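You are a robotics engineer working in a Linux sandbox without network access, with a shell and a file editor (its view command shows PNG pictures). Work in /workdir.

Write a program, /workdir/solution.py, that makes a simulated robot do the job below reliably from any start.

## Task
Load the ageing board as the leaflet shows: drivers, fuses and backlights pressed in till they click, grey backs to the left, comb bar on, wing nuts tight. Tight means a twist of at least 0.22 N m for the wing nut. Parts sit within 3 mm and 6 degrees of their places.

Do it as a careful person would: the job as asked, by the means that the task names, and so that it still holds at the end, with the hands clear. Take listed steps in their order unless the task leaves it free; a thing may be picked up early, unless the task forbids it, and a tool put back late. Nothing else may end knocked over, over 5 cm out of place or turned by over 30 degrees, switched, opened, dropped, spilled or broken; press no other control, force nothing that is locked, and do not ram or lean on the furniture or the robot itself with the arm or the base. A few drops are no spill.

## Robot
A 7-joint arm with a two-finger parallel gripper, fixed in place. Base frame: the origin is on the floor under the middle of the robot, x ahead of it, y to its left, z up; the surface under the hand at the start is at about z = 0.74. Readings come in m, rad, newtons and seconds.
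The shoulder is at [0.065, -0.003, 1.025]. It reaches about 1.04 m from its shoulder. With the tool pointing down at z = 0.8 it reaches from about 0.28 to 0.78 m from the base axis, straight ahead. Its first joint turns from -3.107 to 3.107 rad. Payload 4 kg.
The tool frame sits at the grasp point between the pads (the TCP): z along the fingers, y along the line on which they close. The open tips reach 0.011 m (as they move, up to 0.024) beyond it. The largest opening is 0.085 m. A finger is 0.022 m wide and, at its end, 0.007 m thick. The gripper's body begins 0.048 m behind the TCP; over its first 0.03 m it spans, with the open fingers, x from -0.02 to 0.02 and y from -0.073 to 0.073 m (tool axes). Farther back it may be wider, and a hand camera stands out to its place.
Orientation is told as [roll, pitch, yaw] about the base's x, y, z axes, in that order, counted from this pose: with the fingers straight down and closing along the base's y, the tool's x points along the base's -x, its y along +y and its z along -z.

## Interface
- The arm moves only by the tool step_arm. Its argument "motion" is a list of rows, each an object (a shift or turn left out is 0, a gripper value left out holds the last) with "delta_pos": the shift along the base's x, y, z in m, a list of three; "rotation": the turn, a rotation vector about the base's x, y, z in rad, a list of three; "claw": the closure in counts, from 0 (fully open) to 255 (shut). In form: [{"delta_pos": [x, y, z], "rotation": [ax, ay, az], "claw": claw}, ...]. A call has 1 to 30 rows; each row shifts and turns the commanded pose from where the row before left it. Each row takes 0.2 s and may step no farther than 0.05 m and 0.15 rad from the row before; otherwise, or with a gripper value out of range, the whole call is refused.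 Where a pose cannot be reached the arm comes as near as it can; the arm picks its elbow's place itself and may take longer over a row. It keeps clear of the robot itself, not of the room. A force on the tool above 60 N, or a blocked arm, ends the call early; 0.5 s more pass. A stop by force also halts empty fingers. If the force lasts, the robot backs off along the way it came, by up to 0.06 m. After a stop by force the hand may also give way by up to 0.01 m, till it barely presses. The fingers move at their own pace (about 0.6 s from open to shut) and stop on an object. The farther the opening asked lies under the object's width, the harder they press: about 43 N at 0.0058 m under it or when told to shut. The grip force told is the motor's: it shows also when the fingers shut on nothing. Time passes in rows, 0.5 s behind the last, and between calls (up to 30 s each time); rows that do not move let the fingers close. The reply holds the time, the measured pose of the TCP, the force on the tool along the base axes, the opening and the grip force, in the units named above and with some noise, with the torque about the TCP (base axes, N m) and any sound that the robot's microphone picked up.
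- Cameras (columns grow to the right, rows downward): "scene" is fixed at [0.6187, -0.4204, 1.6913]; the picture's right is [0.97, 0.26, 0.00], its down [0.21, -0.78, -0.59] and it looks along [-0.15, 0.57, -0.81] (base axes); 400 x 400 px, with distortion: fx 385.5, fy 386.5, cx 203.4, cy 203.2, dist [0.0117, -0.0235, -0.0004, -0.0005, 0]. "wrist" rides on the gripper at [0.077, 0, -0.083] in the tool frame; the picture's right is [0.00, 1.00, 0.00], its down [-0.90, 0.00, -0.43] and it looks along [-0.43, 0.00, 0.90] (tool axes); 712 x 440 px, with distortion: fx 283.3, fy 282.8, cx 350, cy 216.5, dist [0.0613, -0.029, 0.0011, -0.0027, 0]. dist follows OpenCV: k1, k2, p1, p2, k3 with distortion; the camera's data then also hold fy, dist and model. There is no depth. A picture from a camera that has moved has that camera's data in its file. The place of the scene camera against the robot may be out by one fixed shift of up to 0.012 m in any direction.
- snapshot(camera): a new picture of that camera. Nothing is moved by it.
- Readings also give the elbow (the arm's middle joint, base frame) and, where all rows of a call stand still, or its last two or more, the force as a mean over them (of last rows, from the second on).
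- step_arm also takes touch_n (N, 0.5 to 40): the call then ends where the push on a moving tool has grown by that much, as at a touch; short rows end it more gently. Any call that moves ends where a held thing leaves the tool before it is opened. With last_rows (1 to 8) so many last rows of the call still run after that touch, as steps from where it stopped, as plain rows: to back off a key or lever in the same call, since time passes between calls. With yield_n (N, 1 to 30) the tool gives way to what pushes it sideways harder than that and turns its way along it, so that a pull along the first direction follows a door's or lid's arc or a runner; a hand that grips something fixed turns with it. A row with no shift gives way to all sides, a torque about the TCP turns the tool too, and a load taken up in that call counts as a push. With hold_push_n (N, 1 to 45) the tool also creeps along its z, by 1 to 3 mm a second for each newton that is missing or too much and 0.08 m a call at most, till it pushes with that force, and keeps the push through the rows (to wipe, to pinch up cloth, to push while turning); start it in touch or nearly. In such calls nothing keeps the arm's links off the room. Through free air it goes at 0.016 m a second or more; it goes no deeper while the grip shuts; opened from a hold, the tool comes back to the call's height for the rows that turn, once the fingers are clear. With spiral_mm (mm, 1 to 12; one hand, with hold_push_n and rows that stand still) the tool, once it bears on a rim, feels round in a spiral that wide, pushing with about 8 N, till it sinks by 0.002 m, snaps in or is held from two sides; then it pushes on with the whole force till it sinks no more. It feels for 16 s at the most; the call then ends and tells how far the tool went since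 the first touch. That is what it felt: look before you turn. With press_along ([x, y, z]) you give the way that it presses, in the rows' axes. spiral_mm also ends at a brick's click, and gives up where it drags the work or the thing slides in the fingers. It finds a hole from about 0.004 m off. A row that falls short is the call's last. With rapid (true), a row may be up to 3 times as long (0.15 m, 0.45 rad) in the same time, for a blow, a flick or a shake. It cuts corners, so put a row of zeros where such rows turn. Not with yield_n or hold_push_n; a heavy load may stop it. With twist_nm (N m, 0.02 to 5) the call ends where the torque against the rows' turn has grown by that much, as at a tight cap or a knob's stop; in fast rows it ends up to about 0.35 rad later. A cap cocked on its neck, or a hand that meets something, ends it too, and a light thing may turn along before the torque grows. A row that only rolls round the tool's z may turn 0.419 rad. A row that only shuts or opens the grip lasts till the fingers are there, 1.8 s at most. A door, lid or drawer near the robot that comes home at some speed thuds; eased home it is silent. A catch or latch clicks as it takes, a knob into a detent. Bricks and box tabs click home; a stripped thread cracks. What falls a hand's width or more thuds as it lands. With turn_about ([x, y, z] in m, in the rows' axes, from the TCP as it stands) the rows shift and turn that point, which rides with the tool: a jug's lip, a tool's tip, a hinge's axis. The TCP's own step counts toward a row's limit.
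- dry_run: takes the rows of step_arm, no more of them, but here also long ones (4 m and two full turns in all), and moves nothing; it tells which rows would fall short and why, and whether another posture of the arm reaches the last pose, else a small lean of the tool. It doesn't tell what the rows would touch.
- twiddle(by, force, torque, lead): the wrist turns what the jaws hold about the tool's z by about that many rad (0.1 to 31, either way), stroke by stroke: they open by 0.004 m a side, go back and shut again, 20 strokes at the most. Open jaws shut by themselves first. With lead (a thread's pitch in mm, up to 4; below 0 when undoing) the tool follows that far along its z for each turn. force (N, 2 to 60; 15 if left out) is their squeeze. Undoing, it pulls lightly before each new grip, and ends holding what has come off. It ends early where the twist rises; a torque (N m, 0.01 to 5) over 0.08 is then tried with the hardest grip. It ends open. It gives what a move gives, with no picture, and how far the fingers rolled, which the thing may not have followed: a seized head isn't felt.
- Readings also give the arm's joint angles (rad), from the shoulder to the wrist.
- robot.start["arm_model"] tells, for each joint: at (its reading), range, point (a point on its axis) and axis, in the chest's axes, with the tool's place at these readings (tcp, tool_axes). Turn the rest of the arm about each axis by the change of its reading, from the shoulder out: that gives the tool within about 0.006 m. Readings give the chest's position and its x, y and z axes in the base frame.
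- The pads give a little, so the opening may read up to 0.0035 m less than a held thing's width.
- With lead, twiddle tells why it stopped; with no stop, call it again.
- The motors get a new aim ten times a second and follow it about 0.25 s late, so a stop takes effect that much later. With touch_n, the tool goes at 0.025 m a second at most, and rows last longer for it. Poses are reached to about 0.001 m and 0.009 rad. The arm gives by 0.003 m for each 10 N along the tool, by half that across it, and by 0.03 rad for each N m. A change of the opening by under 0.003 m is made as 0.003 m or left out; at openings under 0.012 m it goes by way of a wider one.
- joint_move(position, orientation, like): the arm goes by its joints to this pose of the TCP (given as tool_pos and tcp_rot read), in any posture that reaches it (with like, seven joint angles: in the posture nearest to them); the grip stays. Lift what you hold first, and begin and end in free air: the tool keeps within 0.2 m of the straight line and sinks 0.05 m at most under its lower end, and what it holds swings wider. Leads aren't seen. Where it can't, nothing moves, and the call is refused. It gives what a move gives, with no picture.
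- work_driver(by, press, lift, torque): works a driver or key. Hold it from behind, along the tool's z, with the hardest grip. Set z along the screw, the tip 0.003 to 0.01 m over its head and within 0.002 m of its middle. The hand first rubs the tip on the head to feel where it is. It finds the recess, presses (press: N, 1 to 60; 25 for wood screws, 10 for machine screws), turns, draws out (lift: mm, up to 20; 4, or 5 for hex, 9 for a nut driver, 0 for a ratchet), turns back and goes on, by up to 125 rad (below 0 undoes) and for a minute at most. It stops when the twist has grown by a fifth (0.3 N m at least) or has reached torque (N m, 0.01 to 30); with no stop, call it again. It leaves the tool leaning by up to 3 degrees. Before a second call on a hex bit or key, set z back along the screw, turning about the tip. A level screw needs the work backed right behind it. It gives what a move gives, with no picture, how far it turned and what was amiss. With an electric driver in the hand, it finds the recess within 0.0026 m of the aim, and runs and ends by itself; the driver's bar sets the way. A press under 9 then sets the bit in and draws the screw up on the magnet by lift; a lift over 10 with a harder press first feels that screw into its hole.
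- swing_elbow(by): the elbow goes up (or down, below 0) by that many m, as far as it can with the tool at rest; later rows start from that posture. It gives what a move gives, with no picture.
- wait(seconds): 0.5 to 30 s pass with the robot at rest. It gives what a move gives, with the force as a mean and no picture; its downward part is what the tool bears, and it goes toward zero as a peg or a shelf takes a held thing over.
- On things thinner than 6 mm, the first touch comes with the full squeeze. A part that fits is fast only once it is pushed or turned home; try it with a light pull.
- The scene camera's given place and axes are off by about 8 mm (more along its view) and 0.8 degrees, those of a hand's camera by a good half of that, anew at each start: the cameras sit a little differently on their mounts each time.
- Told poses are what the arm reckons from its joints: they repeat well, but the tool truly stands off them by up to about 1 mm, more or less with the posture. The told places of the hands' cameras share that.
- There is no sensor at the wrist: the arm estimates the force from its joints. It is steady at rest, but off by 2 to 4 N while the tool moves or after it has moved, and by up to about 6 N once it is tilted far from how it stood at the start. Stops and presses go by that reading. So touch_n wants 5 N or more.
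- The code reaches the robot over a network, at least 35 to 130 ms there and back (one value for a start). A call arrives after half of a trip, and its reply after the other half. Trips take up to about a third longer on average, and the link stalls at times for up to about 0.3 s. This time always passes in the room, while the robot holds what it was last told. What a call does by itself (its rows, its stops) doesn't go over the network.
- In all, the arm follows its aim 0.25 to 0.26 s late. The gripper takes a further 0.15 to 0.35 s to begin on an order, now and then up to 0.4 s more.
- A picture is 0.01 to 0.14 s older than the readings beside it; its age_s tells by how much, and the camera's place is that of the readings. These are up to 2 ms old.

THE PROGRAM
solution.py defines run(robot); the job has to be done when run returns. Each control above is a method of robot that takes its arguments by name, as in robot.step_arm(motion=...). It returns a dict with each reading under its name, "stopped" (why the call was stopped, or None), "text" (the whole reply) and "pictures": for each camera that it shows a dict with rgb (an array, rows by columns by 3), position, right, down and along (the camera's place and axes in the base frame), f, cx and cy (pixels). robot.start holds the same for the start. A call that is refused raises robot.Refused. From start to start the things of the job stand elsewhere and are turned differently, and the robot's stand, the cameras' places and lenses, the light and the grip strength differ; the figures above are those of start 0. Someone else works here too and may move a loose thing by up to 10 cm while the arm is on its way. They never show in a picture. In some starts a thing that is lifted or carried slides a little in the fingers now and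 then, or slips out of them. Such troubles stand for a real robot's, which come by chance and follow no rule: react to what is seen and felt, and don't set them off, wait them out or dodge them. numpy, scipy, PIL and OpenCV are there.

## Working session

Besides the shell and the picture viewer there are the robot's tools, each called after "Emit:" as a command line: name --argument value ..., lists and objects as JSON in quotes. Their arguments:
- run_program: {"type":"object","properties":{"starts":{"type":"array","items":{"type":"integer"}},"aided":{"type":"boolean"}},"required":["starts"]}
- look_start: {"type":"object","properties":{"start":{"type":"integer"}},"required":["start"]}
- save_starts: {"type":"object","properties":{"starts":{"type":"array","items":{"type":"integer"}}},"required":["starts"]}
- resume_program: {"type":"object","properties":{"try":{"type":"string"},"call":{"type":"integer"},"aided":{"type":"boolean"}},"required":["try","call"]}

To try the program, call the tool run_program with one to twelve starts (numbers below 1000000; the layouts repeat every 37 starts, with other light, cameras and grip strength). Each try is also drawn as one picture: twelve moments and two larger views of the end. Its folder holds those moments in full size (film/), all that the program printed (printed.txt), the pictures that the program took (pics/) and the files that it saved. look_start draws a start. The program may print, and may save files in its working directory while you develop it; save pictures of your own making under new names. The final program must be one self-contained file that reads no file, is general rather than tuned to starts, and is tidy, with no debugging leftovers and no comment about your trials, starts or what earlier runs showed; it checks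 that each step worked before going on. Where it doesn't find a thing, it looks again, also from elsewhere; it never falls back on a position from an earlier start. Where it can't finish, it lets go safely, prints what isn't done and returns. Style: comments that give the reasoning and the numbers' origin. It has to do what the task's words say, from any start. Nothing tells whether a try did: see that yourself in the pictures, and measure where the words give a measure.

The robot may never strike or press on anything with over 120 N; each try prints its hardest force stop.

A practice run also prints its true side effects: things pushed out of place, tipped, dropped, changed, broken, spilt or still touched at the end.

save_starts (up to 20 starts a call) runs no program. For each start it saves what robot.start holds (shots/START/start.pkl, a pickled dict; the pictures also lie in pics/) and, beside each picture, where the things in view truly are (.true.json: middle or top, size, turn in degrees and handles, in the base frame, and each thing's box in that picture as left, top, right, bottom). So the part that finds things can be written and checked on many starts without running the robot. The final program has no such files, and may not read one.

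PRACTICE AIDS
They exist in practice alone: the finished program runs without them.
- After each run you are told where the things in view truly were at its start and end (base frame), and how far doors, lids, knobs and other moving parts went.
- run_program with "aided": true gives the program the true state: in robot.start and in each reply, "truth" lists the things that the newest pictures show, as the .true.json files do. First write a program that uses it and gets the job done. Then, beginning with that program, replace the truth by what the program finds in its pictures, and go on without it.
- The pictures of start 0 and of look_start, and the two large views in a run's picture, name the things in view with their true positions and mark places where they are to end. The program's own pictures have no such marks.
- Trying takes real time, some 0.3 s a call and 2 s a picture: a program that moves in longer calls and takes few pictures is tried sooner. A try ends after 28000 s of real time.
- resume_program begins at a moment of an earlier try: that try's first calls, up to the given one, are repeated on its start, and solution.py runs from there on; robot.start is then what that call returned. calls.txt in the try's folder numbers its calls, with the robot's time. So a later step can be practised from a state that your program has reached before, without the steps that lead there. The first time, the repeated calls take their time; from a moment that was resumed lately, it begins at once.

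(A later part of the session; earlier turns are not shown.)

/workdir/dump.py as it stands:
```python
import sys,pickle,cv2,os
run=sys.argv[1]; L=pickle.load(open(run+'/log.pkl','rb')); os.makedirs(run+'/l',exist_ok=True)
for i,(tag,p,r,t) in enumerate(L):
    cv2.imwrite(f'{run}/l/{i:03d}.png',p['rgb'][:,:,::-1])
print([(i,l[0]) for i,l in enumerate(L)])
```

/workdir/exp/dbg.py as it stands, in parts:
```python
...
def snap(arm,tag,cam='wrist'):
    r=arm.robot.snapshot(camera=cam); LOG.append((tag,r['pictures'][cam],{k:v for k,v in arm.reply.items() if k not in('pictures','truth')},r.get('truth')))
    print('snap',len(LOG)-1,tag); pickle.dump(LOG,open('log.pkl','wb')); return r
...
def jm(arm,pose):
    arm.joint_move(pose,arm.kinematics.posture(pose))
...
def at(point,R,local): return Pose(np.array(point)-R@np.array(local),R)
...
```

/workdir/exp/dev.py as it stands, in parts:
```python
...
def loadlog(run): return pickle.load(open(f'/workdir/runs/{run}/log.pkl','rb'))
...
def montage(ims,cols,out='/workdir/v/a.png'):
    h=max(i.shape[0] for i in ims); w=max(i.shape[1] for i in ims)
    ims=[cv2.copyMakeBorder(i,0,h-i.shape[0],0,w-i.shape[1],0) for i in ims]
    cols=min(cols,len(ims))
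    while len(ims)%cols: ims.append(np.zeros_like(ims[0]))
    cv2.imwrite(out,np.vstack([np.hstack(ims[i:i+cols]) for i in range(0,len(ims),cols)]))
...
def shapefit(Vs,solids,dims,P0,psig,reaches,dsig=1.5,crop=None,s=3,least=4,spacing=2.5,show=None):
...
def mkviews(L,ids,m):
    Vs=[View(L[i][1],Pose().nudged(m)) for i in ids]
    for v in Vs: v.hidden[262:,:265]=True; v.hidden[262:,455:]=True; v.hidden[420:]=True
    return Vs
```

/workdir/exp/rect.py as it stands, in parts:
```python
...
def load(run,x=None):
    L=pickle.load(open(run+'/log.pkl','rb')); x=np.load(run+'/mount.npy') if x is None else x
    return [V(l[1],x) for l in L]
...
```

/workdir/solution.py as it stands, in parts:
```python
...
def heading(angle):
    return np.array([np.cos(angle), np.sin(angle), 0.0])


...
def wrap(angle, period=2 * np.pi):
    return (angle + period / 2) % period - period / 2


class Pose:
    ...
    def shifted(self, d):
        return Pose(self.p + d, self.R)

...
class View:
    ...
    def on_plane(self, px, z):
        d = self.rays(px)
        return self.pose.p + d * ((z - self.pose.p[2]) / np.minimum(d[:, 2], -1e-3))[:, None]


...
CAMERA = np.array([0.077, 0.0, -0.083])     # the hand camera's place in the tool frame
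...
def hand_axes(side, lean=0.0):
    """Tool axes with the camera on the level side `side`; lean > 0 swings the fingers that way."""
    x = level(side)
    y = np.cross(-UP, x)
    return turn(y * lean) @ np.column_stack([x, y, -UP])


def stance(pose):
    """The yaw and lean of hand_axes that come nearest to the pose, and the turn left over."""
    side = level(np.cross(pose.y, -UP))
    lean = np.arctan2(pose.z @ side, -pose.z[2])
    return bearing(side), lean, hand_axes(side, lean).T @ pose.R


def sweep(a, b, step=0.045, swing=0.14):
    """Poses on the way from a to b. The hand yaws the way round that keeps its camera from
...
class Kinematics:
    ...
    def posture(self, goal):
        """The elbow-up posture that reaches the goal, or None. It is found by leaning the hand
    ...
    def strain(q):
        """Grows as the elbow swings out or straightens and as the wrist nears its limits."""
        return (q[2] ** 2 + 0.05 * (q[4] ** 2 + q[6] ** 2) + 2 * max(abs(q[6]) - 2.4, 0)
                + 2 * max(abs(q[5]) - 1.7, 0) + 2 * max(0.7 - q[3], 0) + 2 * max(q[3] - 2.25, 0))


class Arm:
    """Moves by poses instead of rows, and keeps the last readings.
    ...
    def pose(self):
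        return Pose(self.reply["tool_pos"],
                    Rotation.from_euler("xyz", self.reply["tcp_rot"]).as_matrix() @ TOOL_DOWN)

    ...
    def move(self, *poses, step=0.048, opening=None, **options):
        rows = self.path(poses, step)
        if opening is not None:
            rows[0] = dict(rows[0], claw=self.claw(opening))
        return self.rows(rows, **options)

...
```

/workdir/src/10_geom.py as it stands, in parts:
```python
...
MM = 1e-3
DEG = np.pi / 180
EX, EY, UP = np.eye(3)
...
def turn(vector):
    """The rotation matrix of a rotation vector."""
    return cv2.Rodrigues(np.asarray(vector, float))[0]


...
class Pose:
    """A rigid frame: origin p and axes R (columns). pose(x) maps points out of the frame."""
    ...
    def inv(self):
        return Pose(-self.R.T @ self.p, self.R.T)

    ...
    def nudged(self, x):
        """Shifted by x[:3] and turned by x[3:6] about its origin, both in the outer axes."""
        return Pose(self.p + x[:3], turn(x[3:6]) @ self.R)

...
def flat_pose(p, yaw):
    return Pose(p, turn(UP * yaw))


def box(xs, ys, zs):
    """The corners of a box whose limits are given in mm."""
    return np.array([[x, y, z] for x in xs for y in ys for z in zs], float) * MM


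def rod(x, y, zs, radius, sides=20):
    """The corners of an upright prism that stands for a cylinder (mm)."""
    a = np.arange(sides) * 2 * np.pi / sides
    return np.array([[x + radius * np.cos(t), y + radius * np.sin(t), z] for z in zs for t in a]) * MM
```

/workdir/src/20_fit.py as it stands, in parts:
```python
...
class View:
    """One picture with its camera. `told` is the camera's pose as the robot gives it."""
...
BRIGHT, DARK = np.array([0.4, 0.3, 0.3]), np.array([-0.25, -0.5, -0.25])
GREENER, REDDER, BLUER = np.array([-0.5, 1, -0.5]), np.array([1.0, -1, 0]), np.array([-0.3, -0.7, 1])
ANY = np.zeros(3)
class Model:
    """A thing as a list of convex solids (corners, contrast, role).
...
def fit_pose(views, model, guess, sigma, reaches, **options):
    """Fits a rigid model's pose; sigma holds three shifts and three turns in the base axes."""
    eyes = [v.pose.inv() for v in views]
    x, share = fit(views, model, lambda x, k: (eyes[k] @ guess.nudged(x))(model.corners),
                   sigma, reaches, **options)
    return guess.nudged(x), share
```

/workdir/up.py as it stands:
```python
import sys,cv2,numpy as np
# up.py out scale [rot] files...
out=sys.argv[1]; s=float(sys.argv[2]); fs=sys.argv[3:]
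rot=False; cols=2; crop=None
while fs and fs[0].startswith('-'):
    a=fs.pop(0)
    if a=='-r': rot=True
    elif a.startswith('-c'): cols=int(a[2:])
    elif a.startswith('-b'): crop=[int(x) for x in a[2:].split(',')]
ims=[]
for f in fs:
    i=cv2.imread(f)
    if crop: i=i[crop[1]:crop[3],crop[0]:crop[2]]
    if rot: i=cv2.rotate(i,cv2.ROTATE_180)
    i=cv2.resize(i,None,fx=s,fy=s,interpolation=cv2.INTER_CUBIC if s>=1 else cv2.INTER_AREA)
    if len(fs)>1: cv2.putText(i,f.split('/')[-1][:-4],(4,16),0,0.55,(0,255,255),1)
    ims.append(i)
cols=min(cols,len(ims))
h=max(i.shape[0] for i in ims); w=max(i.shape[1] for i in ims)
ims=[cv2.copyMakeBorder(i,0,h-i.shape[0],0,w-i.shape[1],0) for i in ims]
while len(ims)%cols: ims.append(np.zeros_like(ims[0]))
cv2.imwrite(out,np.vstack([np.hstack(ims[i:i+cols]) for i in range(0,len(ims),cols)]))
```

View /workdir/v/a.png

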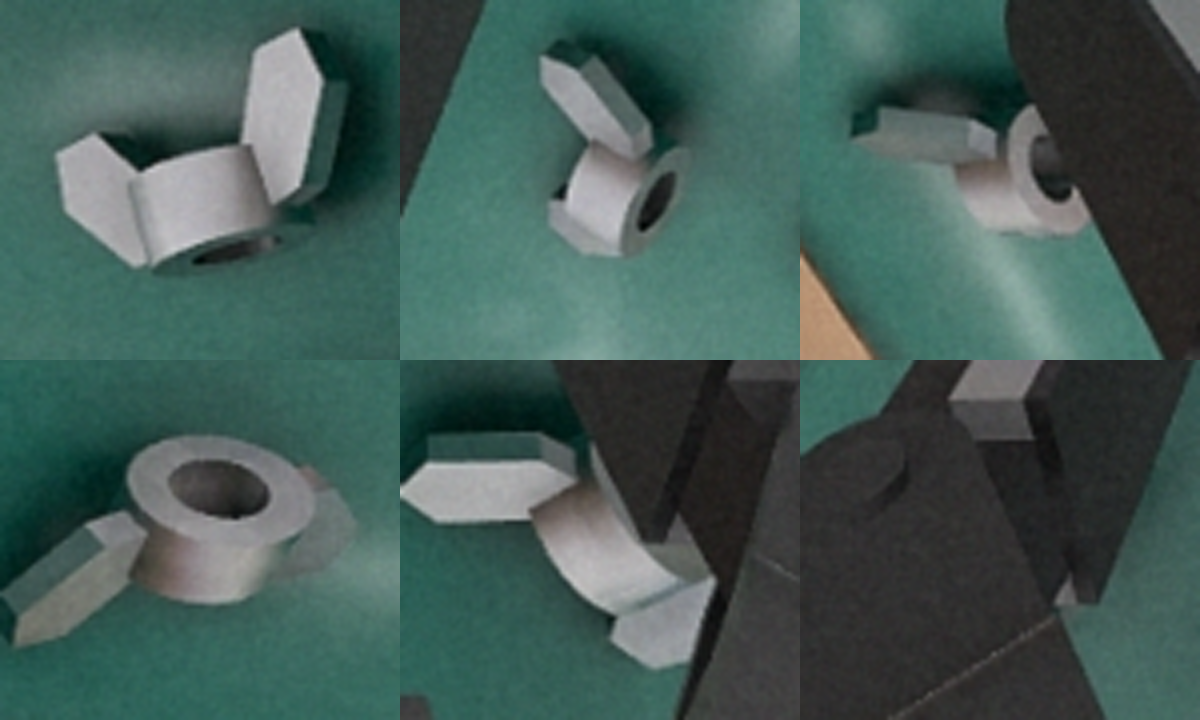

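```bash
cd /workdir
cat > exp/nutfit.py <<'E'
exec(open('/workdir/exp/dev.py').read())
L=loadlog('006_start6'); m=np.load('/workdir/runs/005_start6/mount2.npy')
Vs=[View(L[i][1],Pose().nudged(m)) for i in (0,1,3,4,2)]
for v in Vs:
    v.hidden=cv2.dilate((v.soft.max(2)<62).astype('u1')*((v.soft[...,1]-v.soft[...,0])<8),np.ones((3,3)))>0
    v.hidden[:262]=False
GREY=np.array([1,-0.6,0.1])
def nut(d):
    w=[(d.a0,d.b0),(d.a1,d.b1),(d.a2,d.b2),(d.a3,d.b3),(d.a4,d.b4),(d.a5,d.b5)]
    return [(rod(0,0,(0,d.h),d.r,24),GREY,'solid')]+[(np.array([[s*r,y,z] for r,z in w for y in(-d.t,d.t)])*MM,GREY,'solid') for s in(-1,1)]
dims=dict(r=8,h=10,t=1.8,a0=8,b0=2.6,a1=12.2,b1=3.6,a2=19.3,b2=13.6,a3=18.2,b3=20,a4=11.9,b4=20,a5=6.7,b5=11.8)
model=Model(nut(type('o',(),dims)))
best=[]
for yaw in (-20,-10,0,10,20,30):
  for tilt in (100,115):
    R=turn(UP*(90+yaw)*DEG)@turn(EX*tilt*DEG)
    P=Pose(np.array([0.337,-0.393,0.748])-R[:,2]*0.008,R)
    P,sh=fit_pose(Vs,model,P,[5e-3]*3+[0.3]*3,(10,8,6,4,3,2),spacing=2.5); best.append((sh,P))
best.sort(key=lambda b:-b[0]); print([round(b[0],2) for b in best])
ims,P=shapefit(Vs,nut,dims,best[0][1],[2e-3]*3+[0.1]*3,(4,3,3,2,2),crop=170,s=4,spacing=1.5)
print(P.R); montage(ims,3)
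E
python3 exp/nutfit.py
```

```text
[np.float64(0.71), np.float64(0.71), np.float64(0.71), np.float64(0.71), np.float64(0.71), np.float64(0.7), np.float64(0.7), np.float64(0.7), np.float64(0.68), np.float64(0.66), np.float64(0.6), np.float64(0.31)]
share 0.71 [ 329.979 -397.217  751.579] eul [116.603  -0.449 121.366] {'r': 7.94, 'h': 10.37, 't': 1.98, 'a0': 8.06, 'b0': 2.36, 'a1': 12.15, 'b1': 3.33, 'a2': 18.78, 'b2': 13.07, 'a3': 17.57, 'b3': 20.19, 'a4': 12.29, 'b4': 20.15, 'a5': 6.94, 'b5': 11.65}
[[-0.448  0.468  0.762]
 [ 0.894  0.227  0.386]
 [ 0.008  0.854 -0.52 ]]
```

View /workdir/v/a.png

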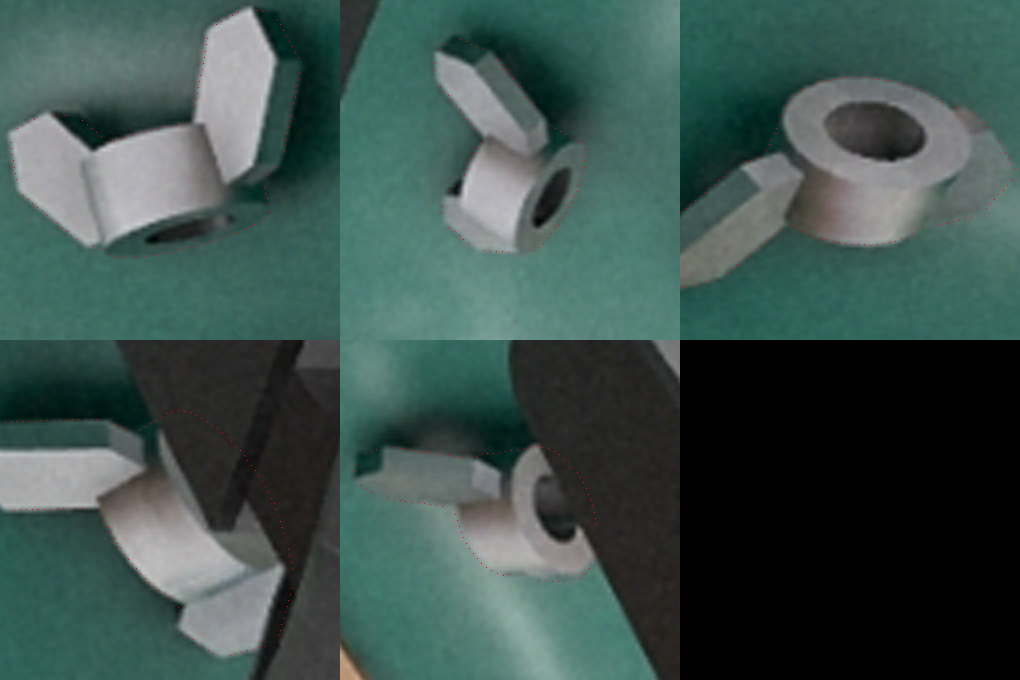

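```bash
cd /workdir
python3 dump.py runs/005_start6; python3 - <<'E'
exec(open('/workdir/exp/dev.py').read())
L=loadlog('005_start6')
for i,l in enumerate(L): print(i,l[0],np.round(l[1]['position'],2),np.round(l[1]['along'],2),round(l[2]['width'],3))
E
```

```text
[(0, 'b'), (1, 'b'), (2, 'b'), (3, 'b'), (4, 'b'), (5, 'b'), (6, 'b'), (7, 'b'), (8, 'b'), (9, 'b'), (10, 'b'), (11, 'b'), (12, 'b'), (13, 'p'), (14, 'p'), (15, 'p'), (16, 'p'), (17, 'p'), (18, 'p'), (19, 'p'), (20, 'p'), (21, 'b'), (22, 'r'), (23, 'r'), (24, 'r'), (25, 'bar'), (26, 'claw60'), (27, 'claw120'), (28, 'claw180'), (29, 'claw215'), (30, 'claw240'), (31, 'claw255'), (32, 's')]
0 b [ 0.52 -0.1   1.01] [-0.43 -0.   -0.9 ] 0.085
1 b [ 0.5  -0.1   0.96] [-0.09  0.   -1.  ] 0.085
2 b [ 0.5  -0.17  0.93] [-0.18  0.   -0.98] 0.085
3 b [ 0.5  -0.03  0.93] [-0.18  0.   -0.98] 0.085
4 b [ 0.48 -0.03  1.  ] [-0.15 -0.4  -0.9 ] 0.085
5 b [ 0.44 -0.02  1.  ] [ 0.28 -0.33 -0.9 ] 0.085
6 b [ 0.48 -0.1   1.02] [-0.43 -0.   -0.9 ] 0.085
7 b [ 0.48 -0.17  1.  ] [-0.15  0.41 -0.9 ] 0.085
8 b [ 0.44 -0.18  1.  ] [ 0.28  0.33 -0.9 ] 0.085
9 b [ 0.48 -0.1   1.02] [-0.43 -0.   -0.9 ] 0.085
10 b [ 0.54 -0.1   0.9 ] [-0.43 -0.   -0.9 ] 0.085
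11 b [ 0.5  -0.1   0.89] [-0.43 -0.   -0.9 ] 0.085
12 b [ 0.52 -0.1   1.02] [-0.43 -0.   -0.9 ] 0.085
13 p [ 0.52 -0.4   1.  ] [-0.27 -0.01 -0.96] 0.085
14 p [ 0.47 -0.4   0.9 ] [-0.27  0.   -0.96] 0.085
15 p [ 0.43 -0.48  0.86] [-0.27  0.   -0.96] 0.085
16 p [ 0.42 -0.31  0.86] [-0.27  0.   -0.96] 0.085
17 p [ 0.42 -0.36  0.98] [-0.43 -0.   -0.9 ] 0.085
18 p [ 0.47 -0.33  0.98] [-0.15 -0.4  -0.9 ] 0.085
19 p [ 0.47 -0.48  0.98] [-0.15  0.4  -0.9 ] 0.085
20 p [ 0.47 -0.46  0.94] [ 0.    0.43 -0.9 ] 0.085
21 b [ 0.47 -0.2   1.05] [-0.43 -0.   -0.9 ] 0.085
22 r [0.52 0.22 1.02] [-0.27  0.   -0.96] 0.085
23 r [0.48 0.28 1.  ] [-0.05 -0.26 -0.96] 0.085
24 r [0.48 0.14 1.  ] [-0.14  0.23 -0.96] 0.085
25 bar [0.4  0.   1.02] [-0.27 -0.   -0.96] 0.085
26 claw60 [0.4  0.   1.02] [-0.27 -0.   -0.96] 0.065
27 claw120 [0.4  0.   1.02] [-0.27 -0.   -0.96] 0.045
28 claw180 [0.4  0.   1.02] [-0.27 -0.   -0.96] 0.025
29 claw215 [0.4  0.   1.02] [-0.27 -0.   -0.96] 0.013
30 claw240 [0.4  0.   1.02] [-0.27 -0.   -0.96] 0.004
31 claw255 [0.4  0.   1.02] [-0.27 -0.   -0.96] 0.0
32 s [0.17 0.58 1.48] [ 0.33 -0.65 -0.69] 0.0
```

```bash
cd /workdir && python3 up.py v/a.png 1 -c2 runs/005_start6/l/0{08,10,16,23}.png
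```

```text
(no output)
```

View /workdir/v/a.png

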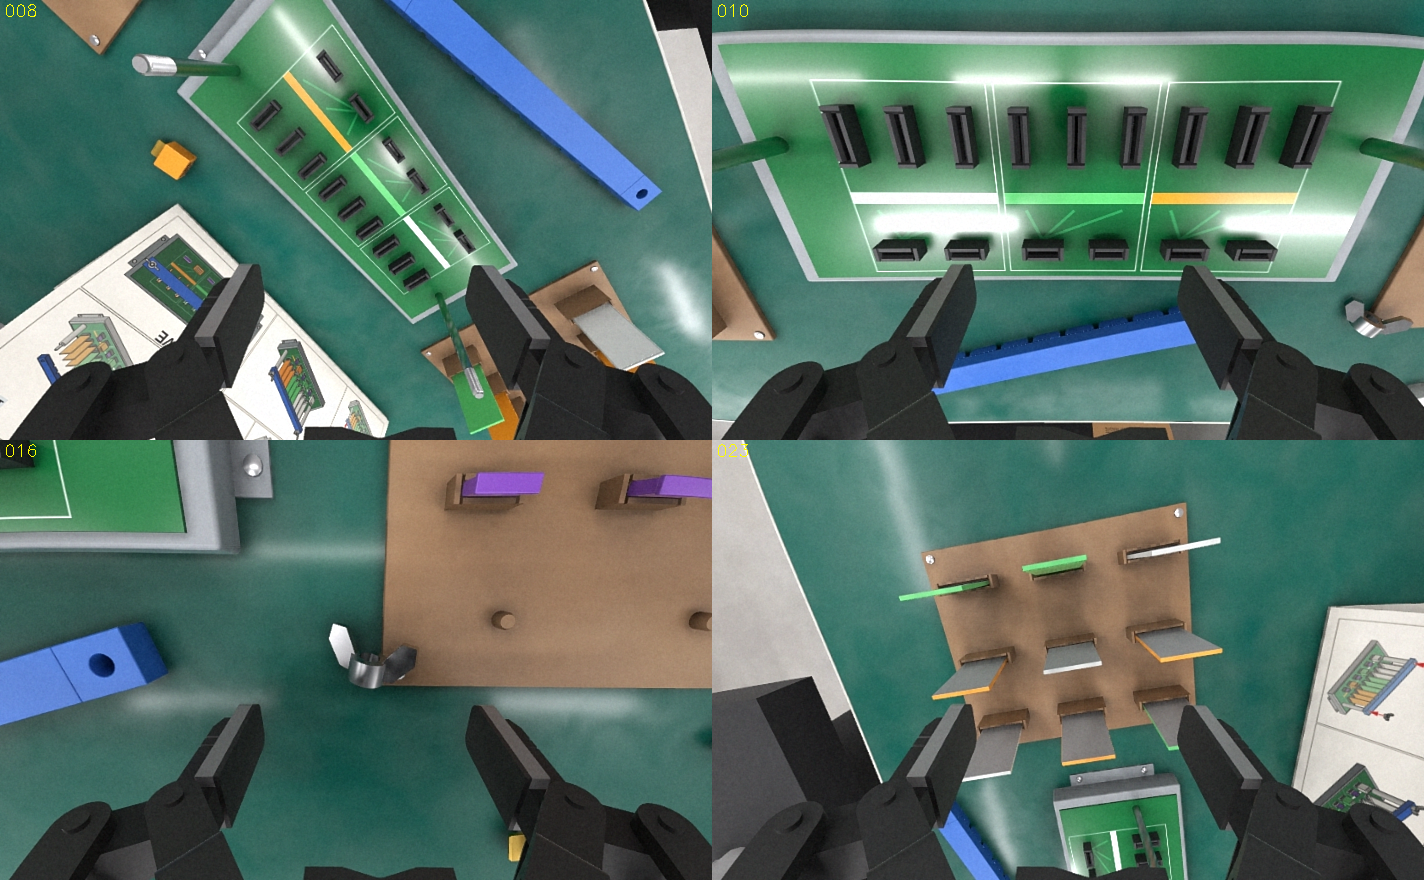

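```bash
cd /workdir && cat > exp/dims.py <<'E'
exec(open('/workdir/exp/dev.py').read())
L=loadlog('005_start6'); L9=loadlog('009_start6'); m=np.load('/workdir/runs/005_start6/mount2.npy')
B=flat_pose([0.4901,-0.100,0.7616],-np.pi/2); PL=flat_pose([0.4778,-0.405,0.744],-np.pi/2); RK=flat_pose([0.470,0.220,0.744],-np.pi/2)
out=[]
def rect(x,y,z): return box(x,y,(z,))
# backlight sockets
def sock(d):
    s=[(box((u-d.a,u+d.a),(d.v-d.b,d.v+d.b),(0,d.h)),DARK,'solid') for u in range(-104,105,26)]
    s+=[(box((z-17-d.da,z-17+d.da),(d.dv-d.db,d.dv+d.db),(0,d.dh)),DARK,'solid') for z in(-78,0,78)]
    s+=[(box((z+19-d.fa,z+19+d.fa),(d.dv-d.fb,d.dv+d.fb),(0,d.fh)),DARK,'solid') for z in(-78,0,78)]
    s+=[(rect((z-37.25,z+37.25),(d.l0,d.l1),0),BRIGHT,'line') for z in(-78,0,78)]
    s+=[(rect((-150,150),(-60,60),0),GREENER,'face')]
    return s
Vs=mkviews(L,[1,2,3,5,7,8,10,11],m)
ims,P=shapefit(Vs,sock,dict(a=4,b=13,v=23,h=11,da=11.3,db=3.2,dv=-37,dh=10,fa=10.5,fb=2.9,fh=10,l0=-55.9,l1=45.9),B,[1e-3]*3+[3e-3]*3,(4,3,2,2),dsig=3,s=2,show=[6])
out+= [ims[0][100:600,150:1350]]
# empty rack holder
v9=View(L9[19][1],Pose().nudged(m))
def hold(d):
    return [(box((-d.a,d.a),(-d.b,d.b),(0,d.h)),ANY,'solid'),(rect((-d.a,d.a),(-d.b,d.b),d.h),ANY,'face')]
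ims,P=shapefit([v9],hold,dict(a=5,b=22.5,h=14),RK@Pose(np.array([65,-75,0])*MM),[0.3e-3]*3+[1e-3]*3,(5,4,3,2),dsig=5,s=5,crop=200); out+=ims
def hold2(d):
    return [(box((-d.a,d.a),(-d.b,d.b),(0,d.h)),ANY,'solid'),(rect((-d.a,d.a),(-d.b,d.b),d.h),ANY,'face')]
Vs=mkviews(L,[14,17,18,19,20],m)
ims,P=shapefit(Vs,hold2,dict(a=11.5,b=3.5,h=10),PL@Pose(np.array([0,18,0])*MM),[0.5e-3]*3+[1e-3]*3,(4,3,2),dsig=2,s=5,crop=200,show=[0,4],least=2); out+=ims
montage([out[0]],1,'/workdir/v/a.png'); montage(out[1:],3,'/workdir/v/b.png')
a=cv2.imread('/workdir/v/a.png'); b=cv2.imread('/workdir/v/b.png'); montage([a,b],1)
E
python3 exp/dims.py
```

```text
share 0.86 [490.243 -99.936 761.348] eul [-89.97   -0.022   0.013] {'a': 4.08, 'b': 13.29, 'v': 23.02, 'h': 9.92, 'da': 11.3, 'db': 3.14, 'dv': -37.01, 'dh': 10.06, 'fa': 10.5, 'fb': 2.83, 'fh': 10.08, 'l0': -55.87, 'l1': 45.95}
share 0.65 [395.026 155.041 744.013] eul [-89.998  -0.      0.001] {'a': 5.32, 'b': 22.26, 'h': 14.94}
share 0.93 [ 495.964 -404.959  744.191] eul [-90.   0.  -0.] {'a': 9.81, 'b': 3.67, 'h': 10.16}
```

View /workdir/v/a.png

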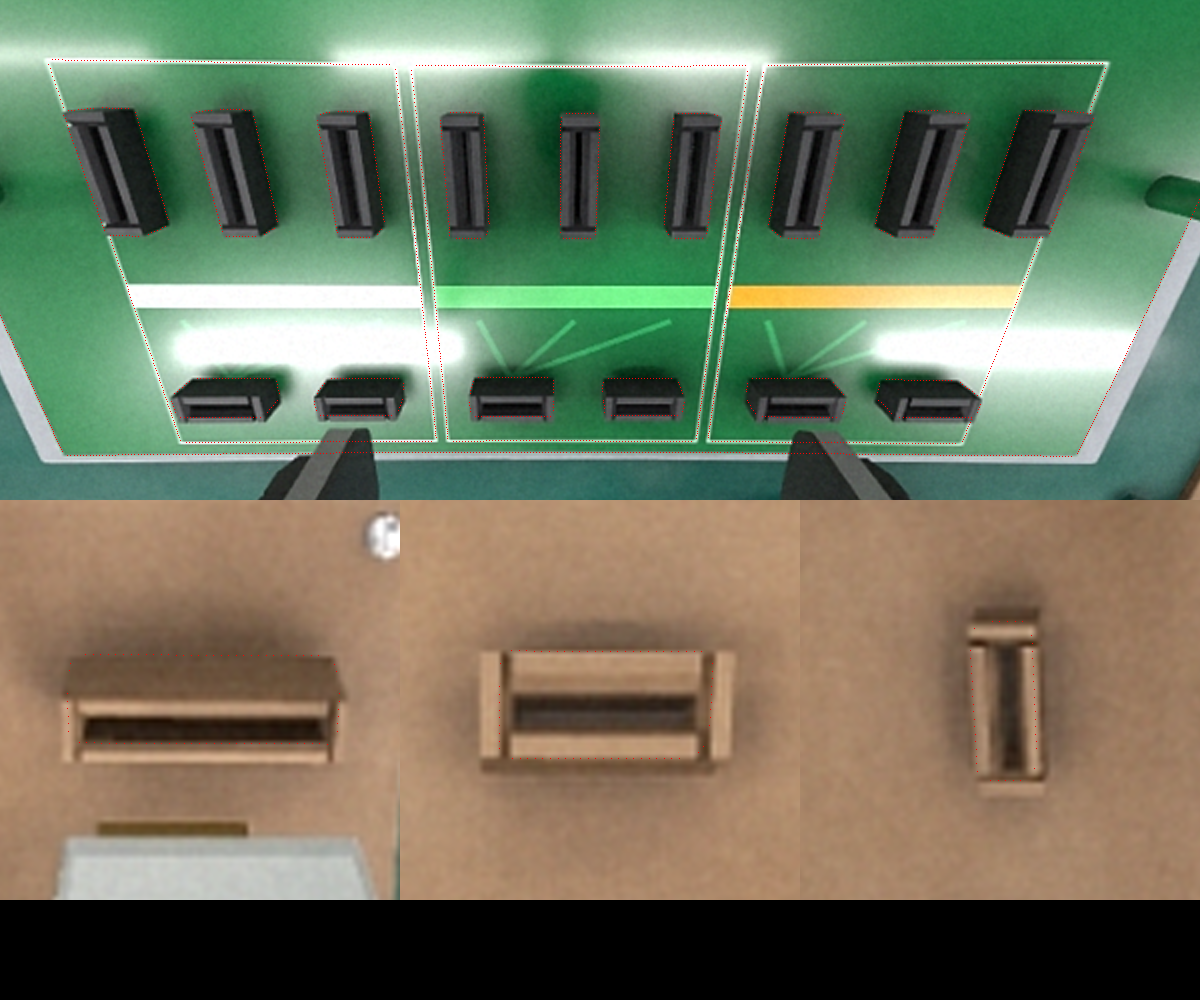

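```bash
cd /workdir && cat > exp/dims2.py <<'E'
exec(open('/workdir/exp/dev.py').read())
L=loadlog('005_start6'); L9=loadlog('009_start6'); m=np.load('/workdir/runs/005_start6/mount2.npy')
B=flat_pose([0.4902,-0.100,0.7614],-np.pi/2); PL=flat_pose([0.4778,-0.405,0.744],-np.pi/2); RK=flat_pose([0.470,0.220,0.744],-np.pi/2)
out=[]
def rect(x,y,z): return box(x,y,(z,))
v9=View(L9[19][1],Pose().nudged(m))
def hold(d):
    return [(box((-d.a,d.a),(-d.b,d.b),(0,d.h)),ANY,'solid'),(rect((-d.a,d.a),(-d.b,d.b),d.h),ANY,'face')]
ims,P=shapefit([v9],hold,dict(a=5,b=22.5,h=24),RK@Pose(np.array([65,-75,0])*MM),[0.3e-3]*3+[1e-3]*3,(3,2,2),dsig=3,s=5,crop=200); out+=ims
# fuse in holder
def fuse(d): return [(box((-d.a,d.a),(-d.b,d.b),(d.z0,20)),BLUER,'solid')]
Vs=mkviews(L,[14,15,16,18,19,20],m)
ims,P=shapefit(Vs,fuse,dict(a=9.5,b=2.5,z0=7),PL@Pose(np.array([0,-30.5,3])*MM,turn(EX*0.13)),[1e-3]*3+[0.05]*3,(4,3,2),dsig=1,s=6,crop=200,show=[1,5]); out+=ims
print((PL.inv()@P).p*1e3)
for i,s in((12,4),(14,4),(15,4),(18,4),(2,3),(1,3)):
    v=View(L9[i][1]); out.append(cv2.resize(v.rgb[int(275-200/s):int(275+200/s),int(365-200/s):int(365+200/s),::-1].astype('u1'),(400,400),interpolation=cv2.INTER_CUBIC))
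montage(out,3)
E
python3 exp/dims2.py
```

```text
share 0.72 [395.047 155.006 744.001] eul [-90.  -0.  -0.] {'a': 5.17, 'b': 22.67, 'h': 24.51}
share 0.75 [ 447.203 -405.127  746.57 ] eul [-89.981  -0.525  11.901] {'a': 9.36, 'b': 2.15, 'z0': 7.43}
[  0.127 -30.597   2.57 ]
```

View /workdir/v/a.png

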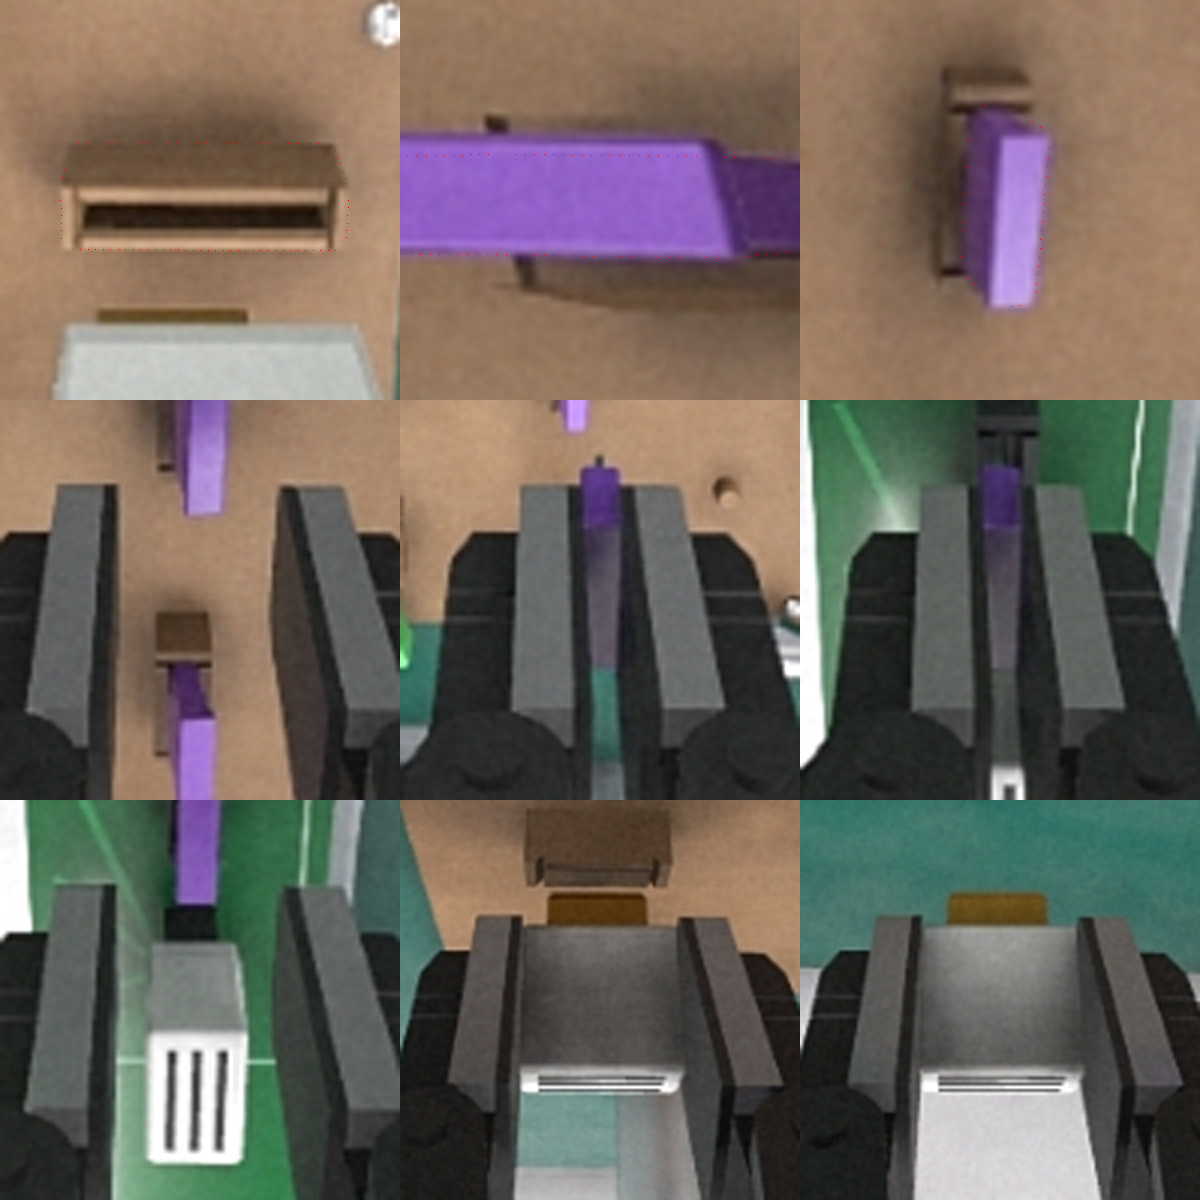

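```bash
cd /workdir
python3 - <<'E'
import pickle,json,glob,numpy as np,cv2
np.set_printoptions(suppress=True,precision=2,linewidth=200)
for s in range(24):
    d=pickle.load(open(f'/workdir/shots/{s}/start.pkl','rb'))
    T={}
    for f in glob.glob(f'/workdir/shots/{s}/pics/*.true.json'):
        for t in json.load(open(f))['things']: T[(t['name'],tuple(t['centre']))]=t
    c=np.array([t['centre'] for t in T.values() if 'backlight' in t['name']]); yaw=[t['yaw'] for t in T.values() if 'backlight' in t['name']][0]
    u=np.array([np.cos(np.radians(yaw)),np.sin(np.radians(yaw))]); v=np.array([-u[1],u[0]])
    rk=c.mean(0)[:2]; b=rk+u*0.32+v*0.02
    loose=[(t['name'][:3],np.round([(np.array(t['centre'][:2])-b)@u,(np.array(t['centre'][:2])-b)@v],2).tolist()) for t in T.values() if 'driver' in t['name'] or 'bar' in t['name']]
    print(s,len(c),yaw,b,'tcp',np.array(d['tool_pos']),np.array(d['chest position'])[2],loose)
E
```

```text
0 9 -45.0 [0.52 0.24] tcp [0.22 0.31 1.13] 1.0249 [('blu', [0.07, -0.2]), ('gre', [0.18, -0.11]), ('ora', [0.46, -0.05]), ('whi', [0.21, 0.05])]
1 9 -45.0 [0.45 0.31] tcp [0.36 0.32 1.09] 1.0248 [('blu', [0.09, -0.18]), ('gre', [0.17, 0.1]), ('ora', [0.06, -0.12]), ('whi', [0.17, -0.11])]
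2 9 -90.0 [ 0.49 -0.05] tcp [0.42 0.2  1.06] 1.0249 [('blu', [0.07, -0.16]), ('gre', [0.37, 0.24]), ('ora', [0.33, -0.17]), ('whi', [0.14, -0.08])]
3 9 -45.0 [0.52 0.24] tcp [0.19 0.32 1.12] 1.0247 [('blu', [-0.05, -0.18]), ('gre', [0.4, -0.05]), ('ora', [0.35, -0.18]), ('whi', [0.16, 0.11])]
4 9 -45.0 [0.45 0.31] tcp [0.25 0.29 1.11] 1.0247 [('blu', [0.08, -0.21]), ('gre', [0.47, 0.01]), ('ora', [0.37, 0.17]), ('whi', [0.29, -0.13])]
5 9 -45.0 [0.49 0.28] tcp [0.11 0.36 1.1 ] 1.025 [('blu', [-0.04, -0.17]), ('gre', [-0.12, -0.1]), ('ora', [0.3, 0.16]), ('whi', [0.44, 0.01])]
6 9 -90.0 [ 0.49 -0.1 ] tcp [ 0.45 -0.31  1.08] 1.0246 [('blu', [-0.03, -0.15]), ('gre', [0.22, 0.02]), ('ora', [0.13, 0.12]), ('whi', [0.3, -0.2])]
7 9 -45.0 [0.56 0.2 ] tcp [0.47 0.28 1.05] 1.0248 [('blu', [-0.04, -0.15]), ('gre', [0.34, -0.17]), ('ora', [0.16, -0.16]), ('whi', [0.11, -0.1])]
8 9 -45.0 [0.49 0.35] tcp [0.45 0.1  1.1 ] 1.0249 [('blu', [0.01, -0.19]), ('gre', [0.25, 0.15]), ('ora', [0.22, -0.08]), ('whi', [0.08, -0.15])]
9 9 -45.0 [0.56 0.2 ] tcp [0.25 0.39 1.06] 1.0247 [('blu', [-0.0, -0.16]), ('gre', [0.49, -0.03]), ('ora', [0.18, -0.1]), ('whi', [0.12, 0.15])]
10 9 -45.0 [0.49 0.28] tcp [ 0.37 -0.04  1.13] 1.0248 [('blu', [0.11, -0.19]), ('gre', [0.4, 0.01]), ('ora', [0.02, 0.09]), ('whi', [0.32, 0.02])]
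11 9 -45.0 [0.45 0.31] tcp [0.12 0.44 1.05] 1.0251 [('blu', [-0.02, -0.13]), ('gre', [0.45, -0.09]), ('ora', [0.39, 0.04]), ('whi', [0.13, 0.17])]
12 9 -45.0 [0.56 0.35] tcp [0.44 0.15 1.12] 1.0248 [('blu', [-0.01, -0.16]), ('gre', [0.47, -0.03]), ('ora', [0.34, -0.2]), ('whi', [0.23, -0.18])]
13 9 -45.0 [0.52 0.31] tcp [0.14 0.44 1.04] 1.0249 [('blu', [-0.07, -0.15]), ('gre', [0.15, 0.13]), ('ora', [0.25, 0.24]), ('whi', [0.3, 0.07])]
14 9 -45.0 [0.49 0.42] tcp [0.4  0.13 1.03] 1.0249 [('blu', [-0.09, -0.18]), ('gre', [-0.04, -0.1]), ('ora', [0.21, 0.03]), ('whi', [0.36, 0.12])]
15 9 -45.0 [0.52 0.31] tcp [0.35 0.27 1.11] 1.025 [('blu', [0.05, -0.16]), ('gre', [-0.01, 0.15]), ('ora', [0.48, -0.06]), ('whi', [0.22, 0.01])]
16 9 -45.0 [0.49 0.35] tcp [0.33 0.32 1.05] 1.0247 [('blu', [-0.05, -0.16]), ('gre', [0.44, -0.16]), ('ora', [0.27, 0.14]), ('whi', [0.38, 0.17])]
17 9 -45.0 [0.52 0.31] tcp [0.18 0.33 1.14] 1.0248 [('blu', [-0.03, -0.15]), ('gre', [0.16, -0.14]), ('ora', [0.18, -0.08]), ('whi', [0.44, -0.18])]
18 9 -45.0 [0.56 0.28] tcp [0.34 0.16 1.13] 1.0247 [('blu', [-0.04, -0.16]), ('gre', [0.17, -0.13]), ('ora', [0.2, 0.2]), ('whi', [0.19, 0.11])]
19 9 -45.0 [0.52 0.31] tcp [ 0.45 -0.08  1.05] 1.0247 [('blu', [-0.02, -0.16]), ('gre', [0.32, -0.17]), ('ora', [0.18, -0.15]), ('whi', [0.27, 0.1])]
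20 9 -45.0 [0.45 0.31] tcp [ 0.44 -0.04  1.13] 1.0247 [('blu', [0.03, -0.17]), ('gre', [0.16, 0.16]), ('ora', [0.06, -0.11]), ('whi', [0.32, 0.1])]
21 9 -45.0 [0.49 0.28] tcp [0.44 0.32 1.06] 1.0248 [('blu', [-0.07, -0.16]), ('gre', [0.44, -0.19]), ('ora', [0.44, -0.14]), ('whi', [0.47, 0.11])]
22 9 -90.0 [ 0.49 -0.15] tcp [ 0.24 -0.39  1.06] 1.0247 [('blu', [-0.03, -0.14]), ('gre', [0.41, -0.03]), ('ora', [0.46, 0.04]), ('whi', [0.04, 0.11])]
23 9 -45.0 [0.52 0.31] tcp [0.09 0.37 1.08] 1.0247 [('blu', [-0.06, -0.19]), ('gre', [0.01, -0.11]), ('ora', [0.24, -0.09]), ('whi', [0.18, -0.19])]
```

```bash
cd /workdir && python3 up.py v/a.png 0.5 -c4 $(for s in 0 1 2 3 4 5 7 8 10 12 13 14 15 18 19 22; do echo shots/$s/pics/000_wrist.png; done)
```

```text
(no output)
```

View /workdir/v/a.png

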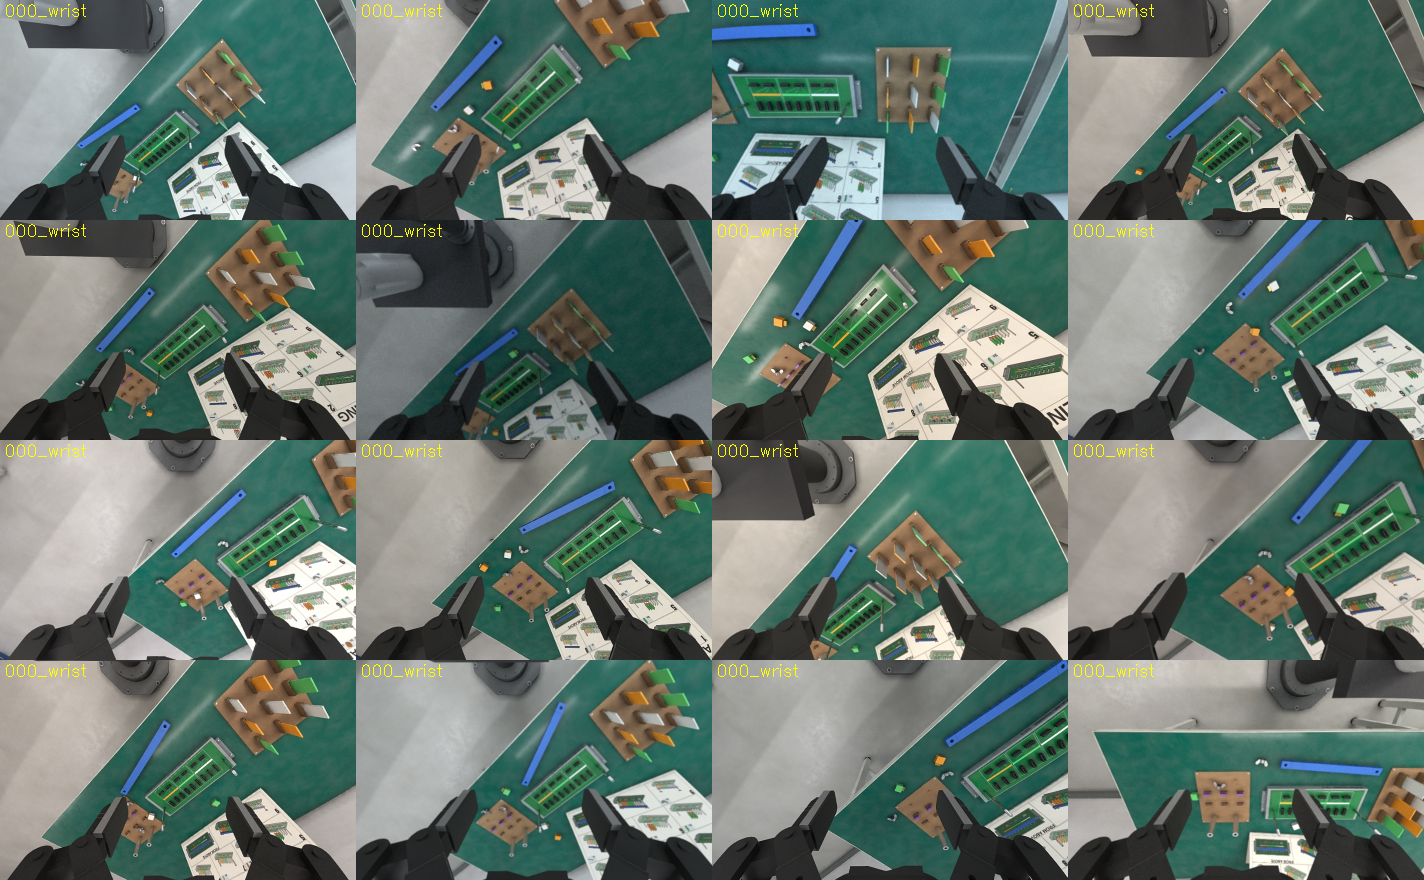

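```bash
cd /workdir && cat > exp/t1.py <<'E'
exec(open('/workdir/exp/dev.py').read())
import json
ims=[]
for s in range(24):
    d=pickle.load(open(f'/workdir/shots/{s}/start.pkl','rb'))
    v=View(d['pictures']['wrist']); c=cv2.GaussianBlur(v.rgb,(0,0),1.2)+4
    r,g,b=c.transpose(2,0,1)
    tab=np.median(c[(g>1.5*r)&(g>30)],axis=0)
    white=np.percentile(c.reshape(-1,3),98,axis=0)
    pcb=(b/g<tab[2]/tab[1]-0.18)&(g>1.25*r)
    brown=(r>1.1*g)&(g>1.05*b)&(r>50)&(r<3*b)
    n,lab,st,_=cv2.connectedComponentsWithStats(pcb.astype('u1')); k=1+st[1:,4].argmax()
    n2,lab2,st2,_=cv2.connectedComponentsWithStats(brown.astype('u1')); k2=1+st2[1:,4].argmax()
    print(s,'tab',tab.round(),'white',white.round(),'pcb',np.median(c[lab==k],axis=0).round(),'brown',np.median(c[lab2==k2],axis=0).round(), 'noise %.1f'%np.median(np.abs(v.rgb-cv2.medianBlur(v.rgb,3))[...,1]))
E
python3 exp/t1.py
```

```text
0 tab [ 51. 112. 103.] white [229. 237. 235.] pcb [ 52. 124.  81.] brown [134. 113.  90.] noise 0.0
1 tab [47. 97. 86.] white [222. 219. 212.] pcb [ 50. 111.  70.] brown [122.  97.  75.] noise 1.0
2 tab [ 46. 109. 104.] white [202. 229. 236.] pcb [ 43. 123.  81.] brown [124. 111.  88.] noise 1.0
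3 tab [ 49. 100.  87.] white [218. 211. 201.] pcb [ 50. 112.  68.] brown [130. 102.  76.] noise 0.0
4 tab [47. 94. 80.] white [218. 213. 200.] pcb [ 51. 108.  66.] brown [124.  97.  72.] noise 0.0
5 tab [30. 71. 65.] white [139. 147. 148.] pcb [31. 76. 49.] brown [83. 69. 55.] noise 1.0
6 tab [ 57. 112. 100.] white [257. 256. 251.] pcb [ 65. 142.  90.] brown [170. 136. 106.] noise 1.0
7 tab [ 53. 102.  85.] white [249. 237. 218.] pcb [ 51. 117.  67.] brown [129.  99.  73.] noise 0.0
8 tab [47. 97. 86.] white [230. 231. 222.] pcb [ 54. 118.  75.] brown [143. 115.  87.] noise 1.0
9 tab [ 53. 111.  99.] white [234. 233. 227.] pcb [ 49. 123.  76.] brown [135. 110.  87.] noise 0.0
10 tab [ 57. 113. 100.] white [258. 258. 251.] pcb [ 63. 133.  86.] brown [142. 110.  83.] noise 1.0
11 tab [44. 90. 78.] white [192. 186. 177.] pcb [ 44. 101.  61.] brown [117.  92.  69.] noise 1.0
12 tab [49. 98. 84.] white [227. 222. 208.] pcb [ 57. 122.  75.] brown [126.  98.  72.] noise 1.0
13 tab [ 58. 117. 100.] white [228. 222. 212.] pcb [ 59. 123.  75.] brown [142. 111.  82.] noise 0.0
14 tab [49. 95. 82.] white [228. 219. 206.] pcb [ 55. 117.  73.] brown [144. 111.  83.] noise 0.0
15 tab [ 51. 101.  87.] white [229. 219. 206.] pcb [ 58. 120.  74.] brown [134. 103.  77.] noise 1.0
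16 tab [ 52. 104.  93.] white [228. 226. 221.] pcb [ 57. 123.  78.] brown [134. 107.  82.] noise 0.0
17 tab [44. 92. 81.] white [196. 191. 185.] pcb [ 47. 101.  64.] brown [117.  92.  70.] noise 0.0
18 tab [ 50. 106.  94.] white [225. 229. 225.] pcb [ 54. 122.  79.] brown [127. 104.  80.] noise 0.0
19 tab [45. 93. 82.] white [195. 195. 200.] pcb [ 45. 112.  69.] brown [135. 108.  83.] noise 0.0
20 tab [40. 82. 69.] white [192. 185. 175.] pcb [47. 99. 60.] brown [127.  98.  72.] noise 0.0
21 tab [33. 71. 64.] white [160. 162. 161.] pcb [32. 76. 48.] brown [86. 70. 55.] noise 0.0
22 tab [ 56. 110.  96.] white [209. 207. 218.] pcb [ 67. 141.  89.] brown [165. 130.  98.] noise 1.0
23 tab [ 53. 110.  96.] white [207. 206. 205.] pcb [ 55. 117.  74.] brown [131. 104.  79.] noise 1.0
```

```bash
cd /workdir && cat > exp/e6.py <<'E'
SWEET=np.array([-np.sin(11*DEG),0,np.cos(11*DEG)])
def look_pose(a,point,height):
    for lean in (12,22,32,42,0,-10,-20):
        R=hand_axes(point,lean*DEG); d=R@SWEET
        P=at(point-d*height/-d[2],R,CAMERA)
        q=a.kinematics.posture(P)
        if q is not None and a.kinematics.strain(q)<0.3: return P
def find_board(v):
    c=cv2.GaussianBlur(v.rgb,(0,0),1.2)+4; r,g,b=c.transpose(2,0,1)
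    tab=np.median(c[(g>1.5*r)&(g>30)],axis=0)
    pcb=((b/g<tab[2]/tab[1]-0.15)&(g>1.25*r)).astype('u1')
    pcb=cv2.morphologyEx(pcb,cv2.MORPH_CLOSE,np.ones((5,5)))
    n,lab,st,_=cv2.connectedComponentsWithStats(pcb); k=1+st[1:,4].argmax()
    pts=v.on_plane(np.argwhere(lab==k)[:,::-1],0.7615)[:,:2]
    (x,y),(w,h),ang=cv2.minAreaRect(pts.astype('f4')*1000); ang=ang*DEG+(np.pi/2 if h>w else 0)
    if np.cross(heading(ang),[x,y,0])[2]<0: ang+=np.pi
    print('board',x,y,w,h,wrap(ang)/DEG)
    return flat_pose([x*MM,y*MM,0.7615],ang)
def run(robot):
    a=Arm(robot)
    jm(a,look_pose(a,np.array([0.55,0.1,0.74]),0.55))
    r=snap(a,'high'); Bd=find_board(View(r['pictures']['wrist']))
    for u,v in ((-0.3,-0.12),(-0.25,0.1),(0,0.1),(0,-0.12),(0.22,-0.12),(0.22,0.12),(0.42,0.12),(0.42,-0.12)):
        P=look_pose(a,Bd([u,v,-0.02]),0.42)
        print(u,v,None if P is None else (P.p,stance(P)[1]/DEG))
        if P is not None: a.move(*sweep(a.aim,P)); snap(a,'survey')
    for u,side,lean,h in ((0.03,-90,15,0.25),(0.0,0,0,0.23),(-0.03,90,15,0.25),(0,0,25,0.2)):
        R=hand_axes(turn(UP*side*DEG)@Bd.y,lean*DEG); d=R@SWEET
        P=at(Bd([u,-0.01,0])-d*h/-d[2],R,CAMERA)
        if a.pose.p[2]>1.0: a.move(*sweep(a.aim,P.shifted(UP*0.12)))
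        a.move(*sweep(a.aim,P)); snap(a,'cal')
    a.move(a.aim.shifted(UP*0.1))
E
cat src/*.py exp/dbg.py exp/e6.py > solution.py
```

```text
(no output)
```

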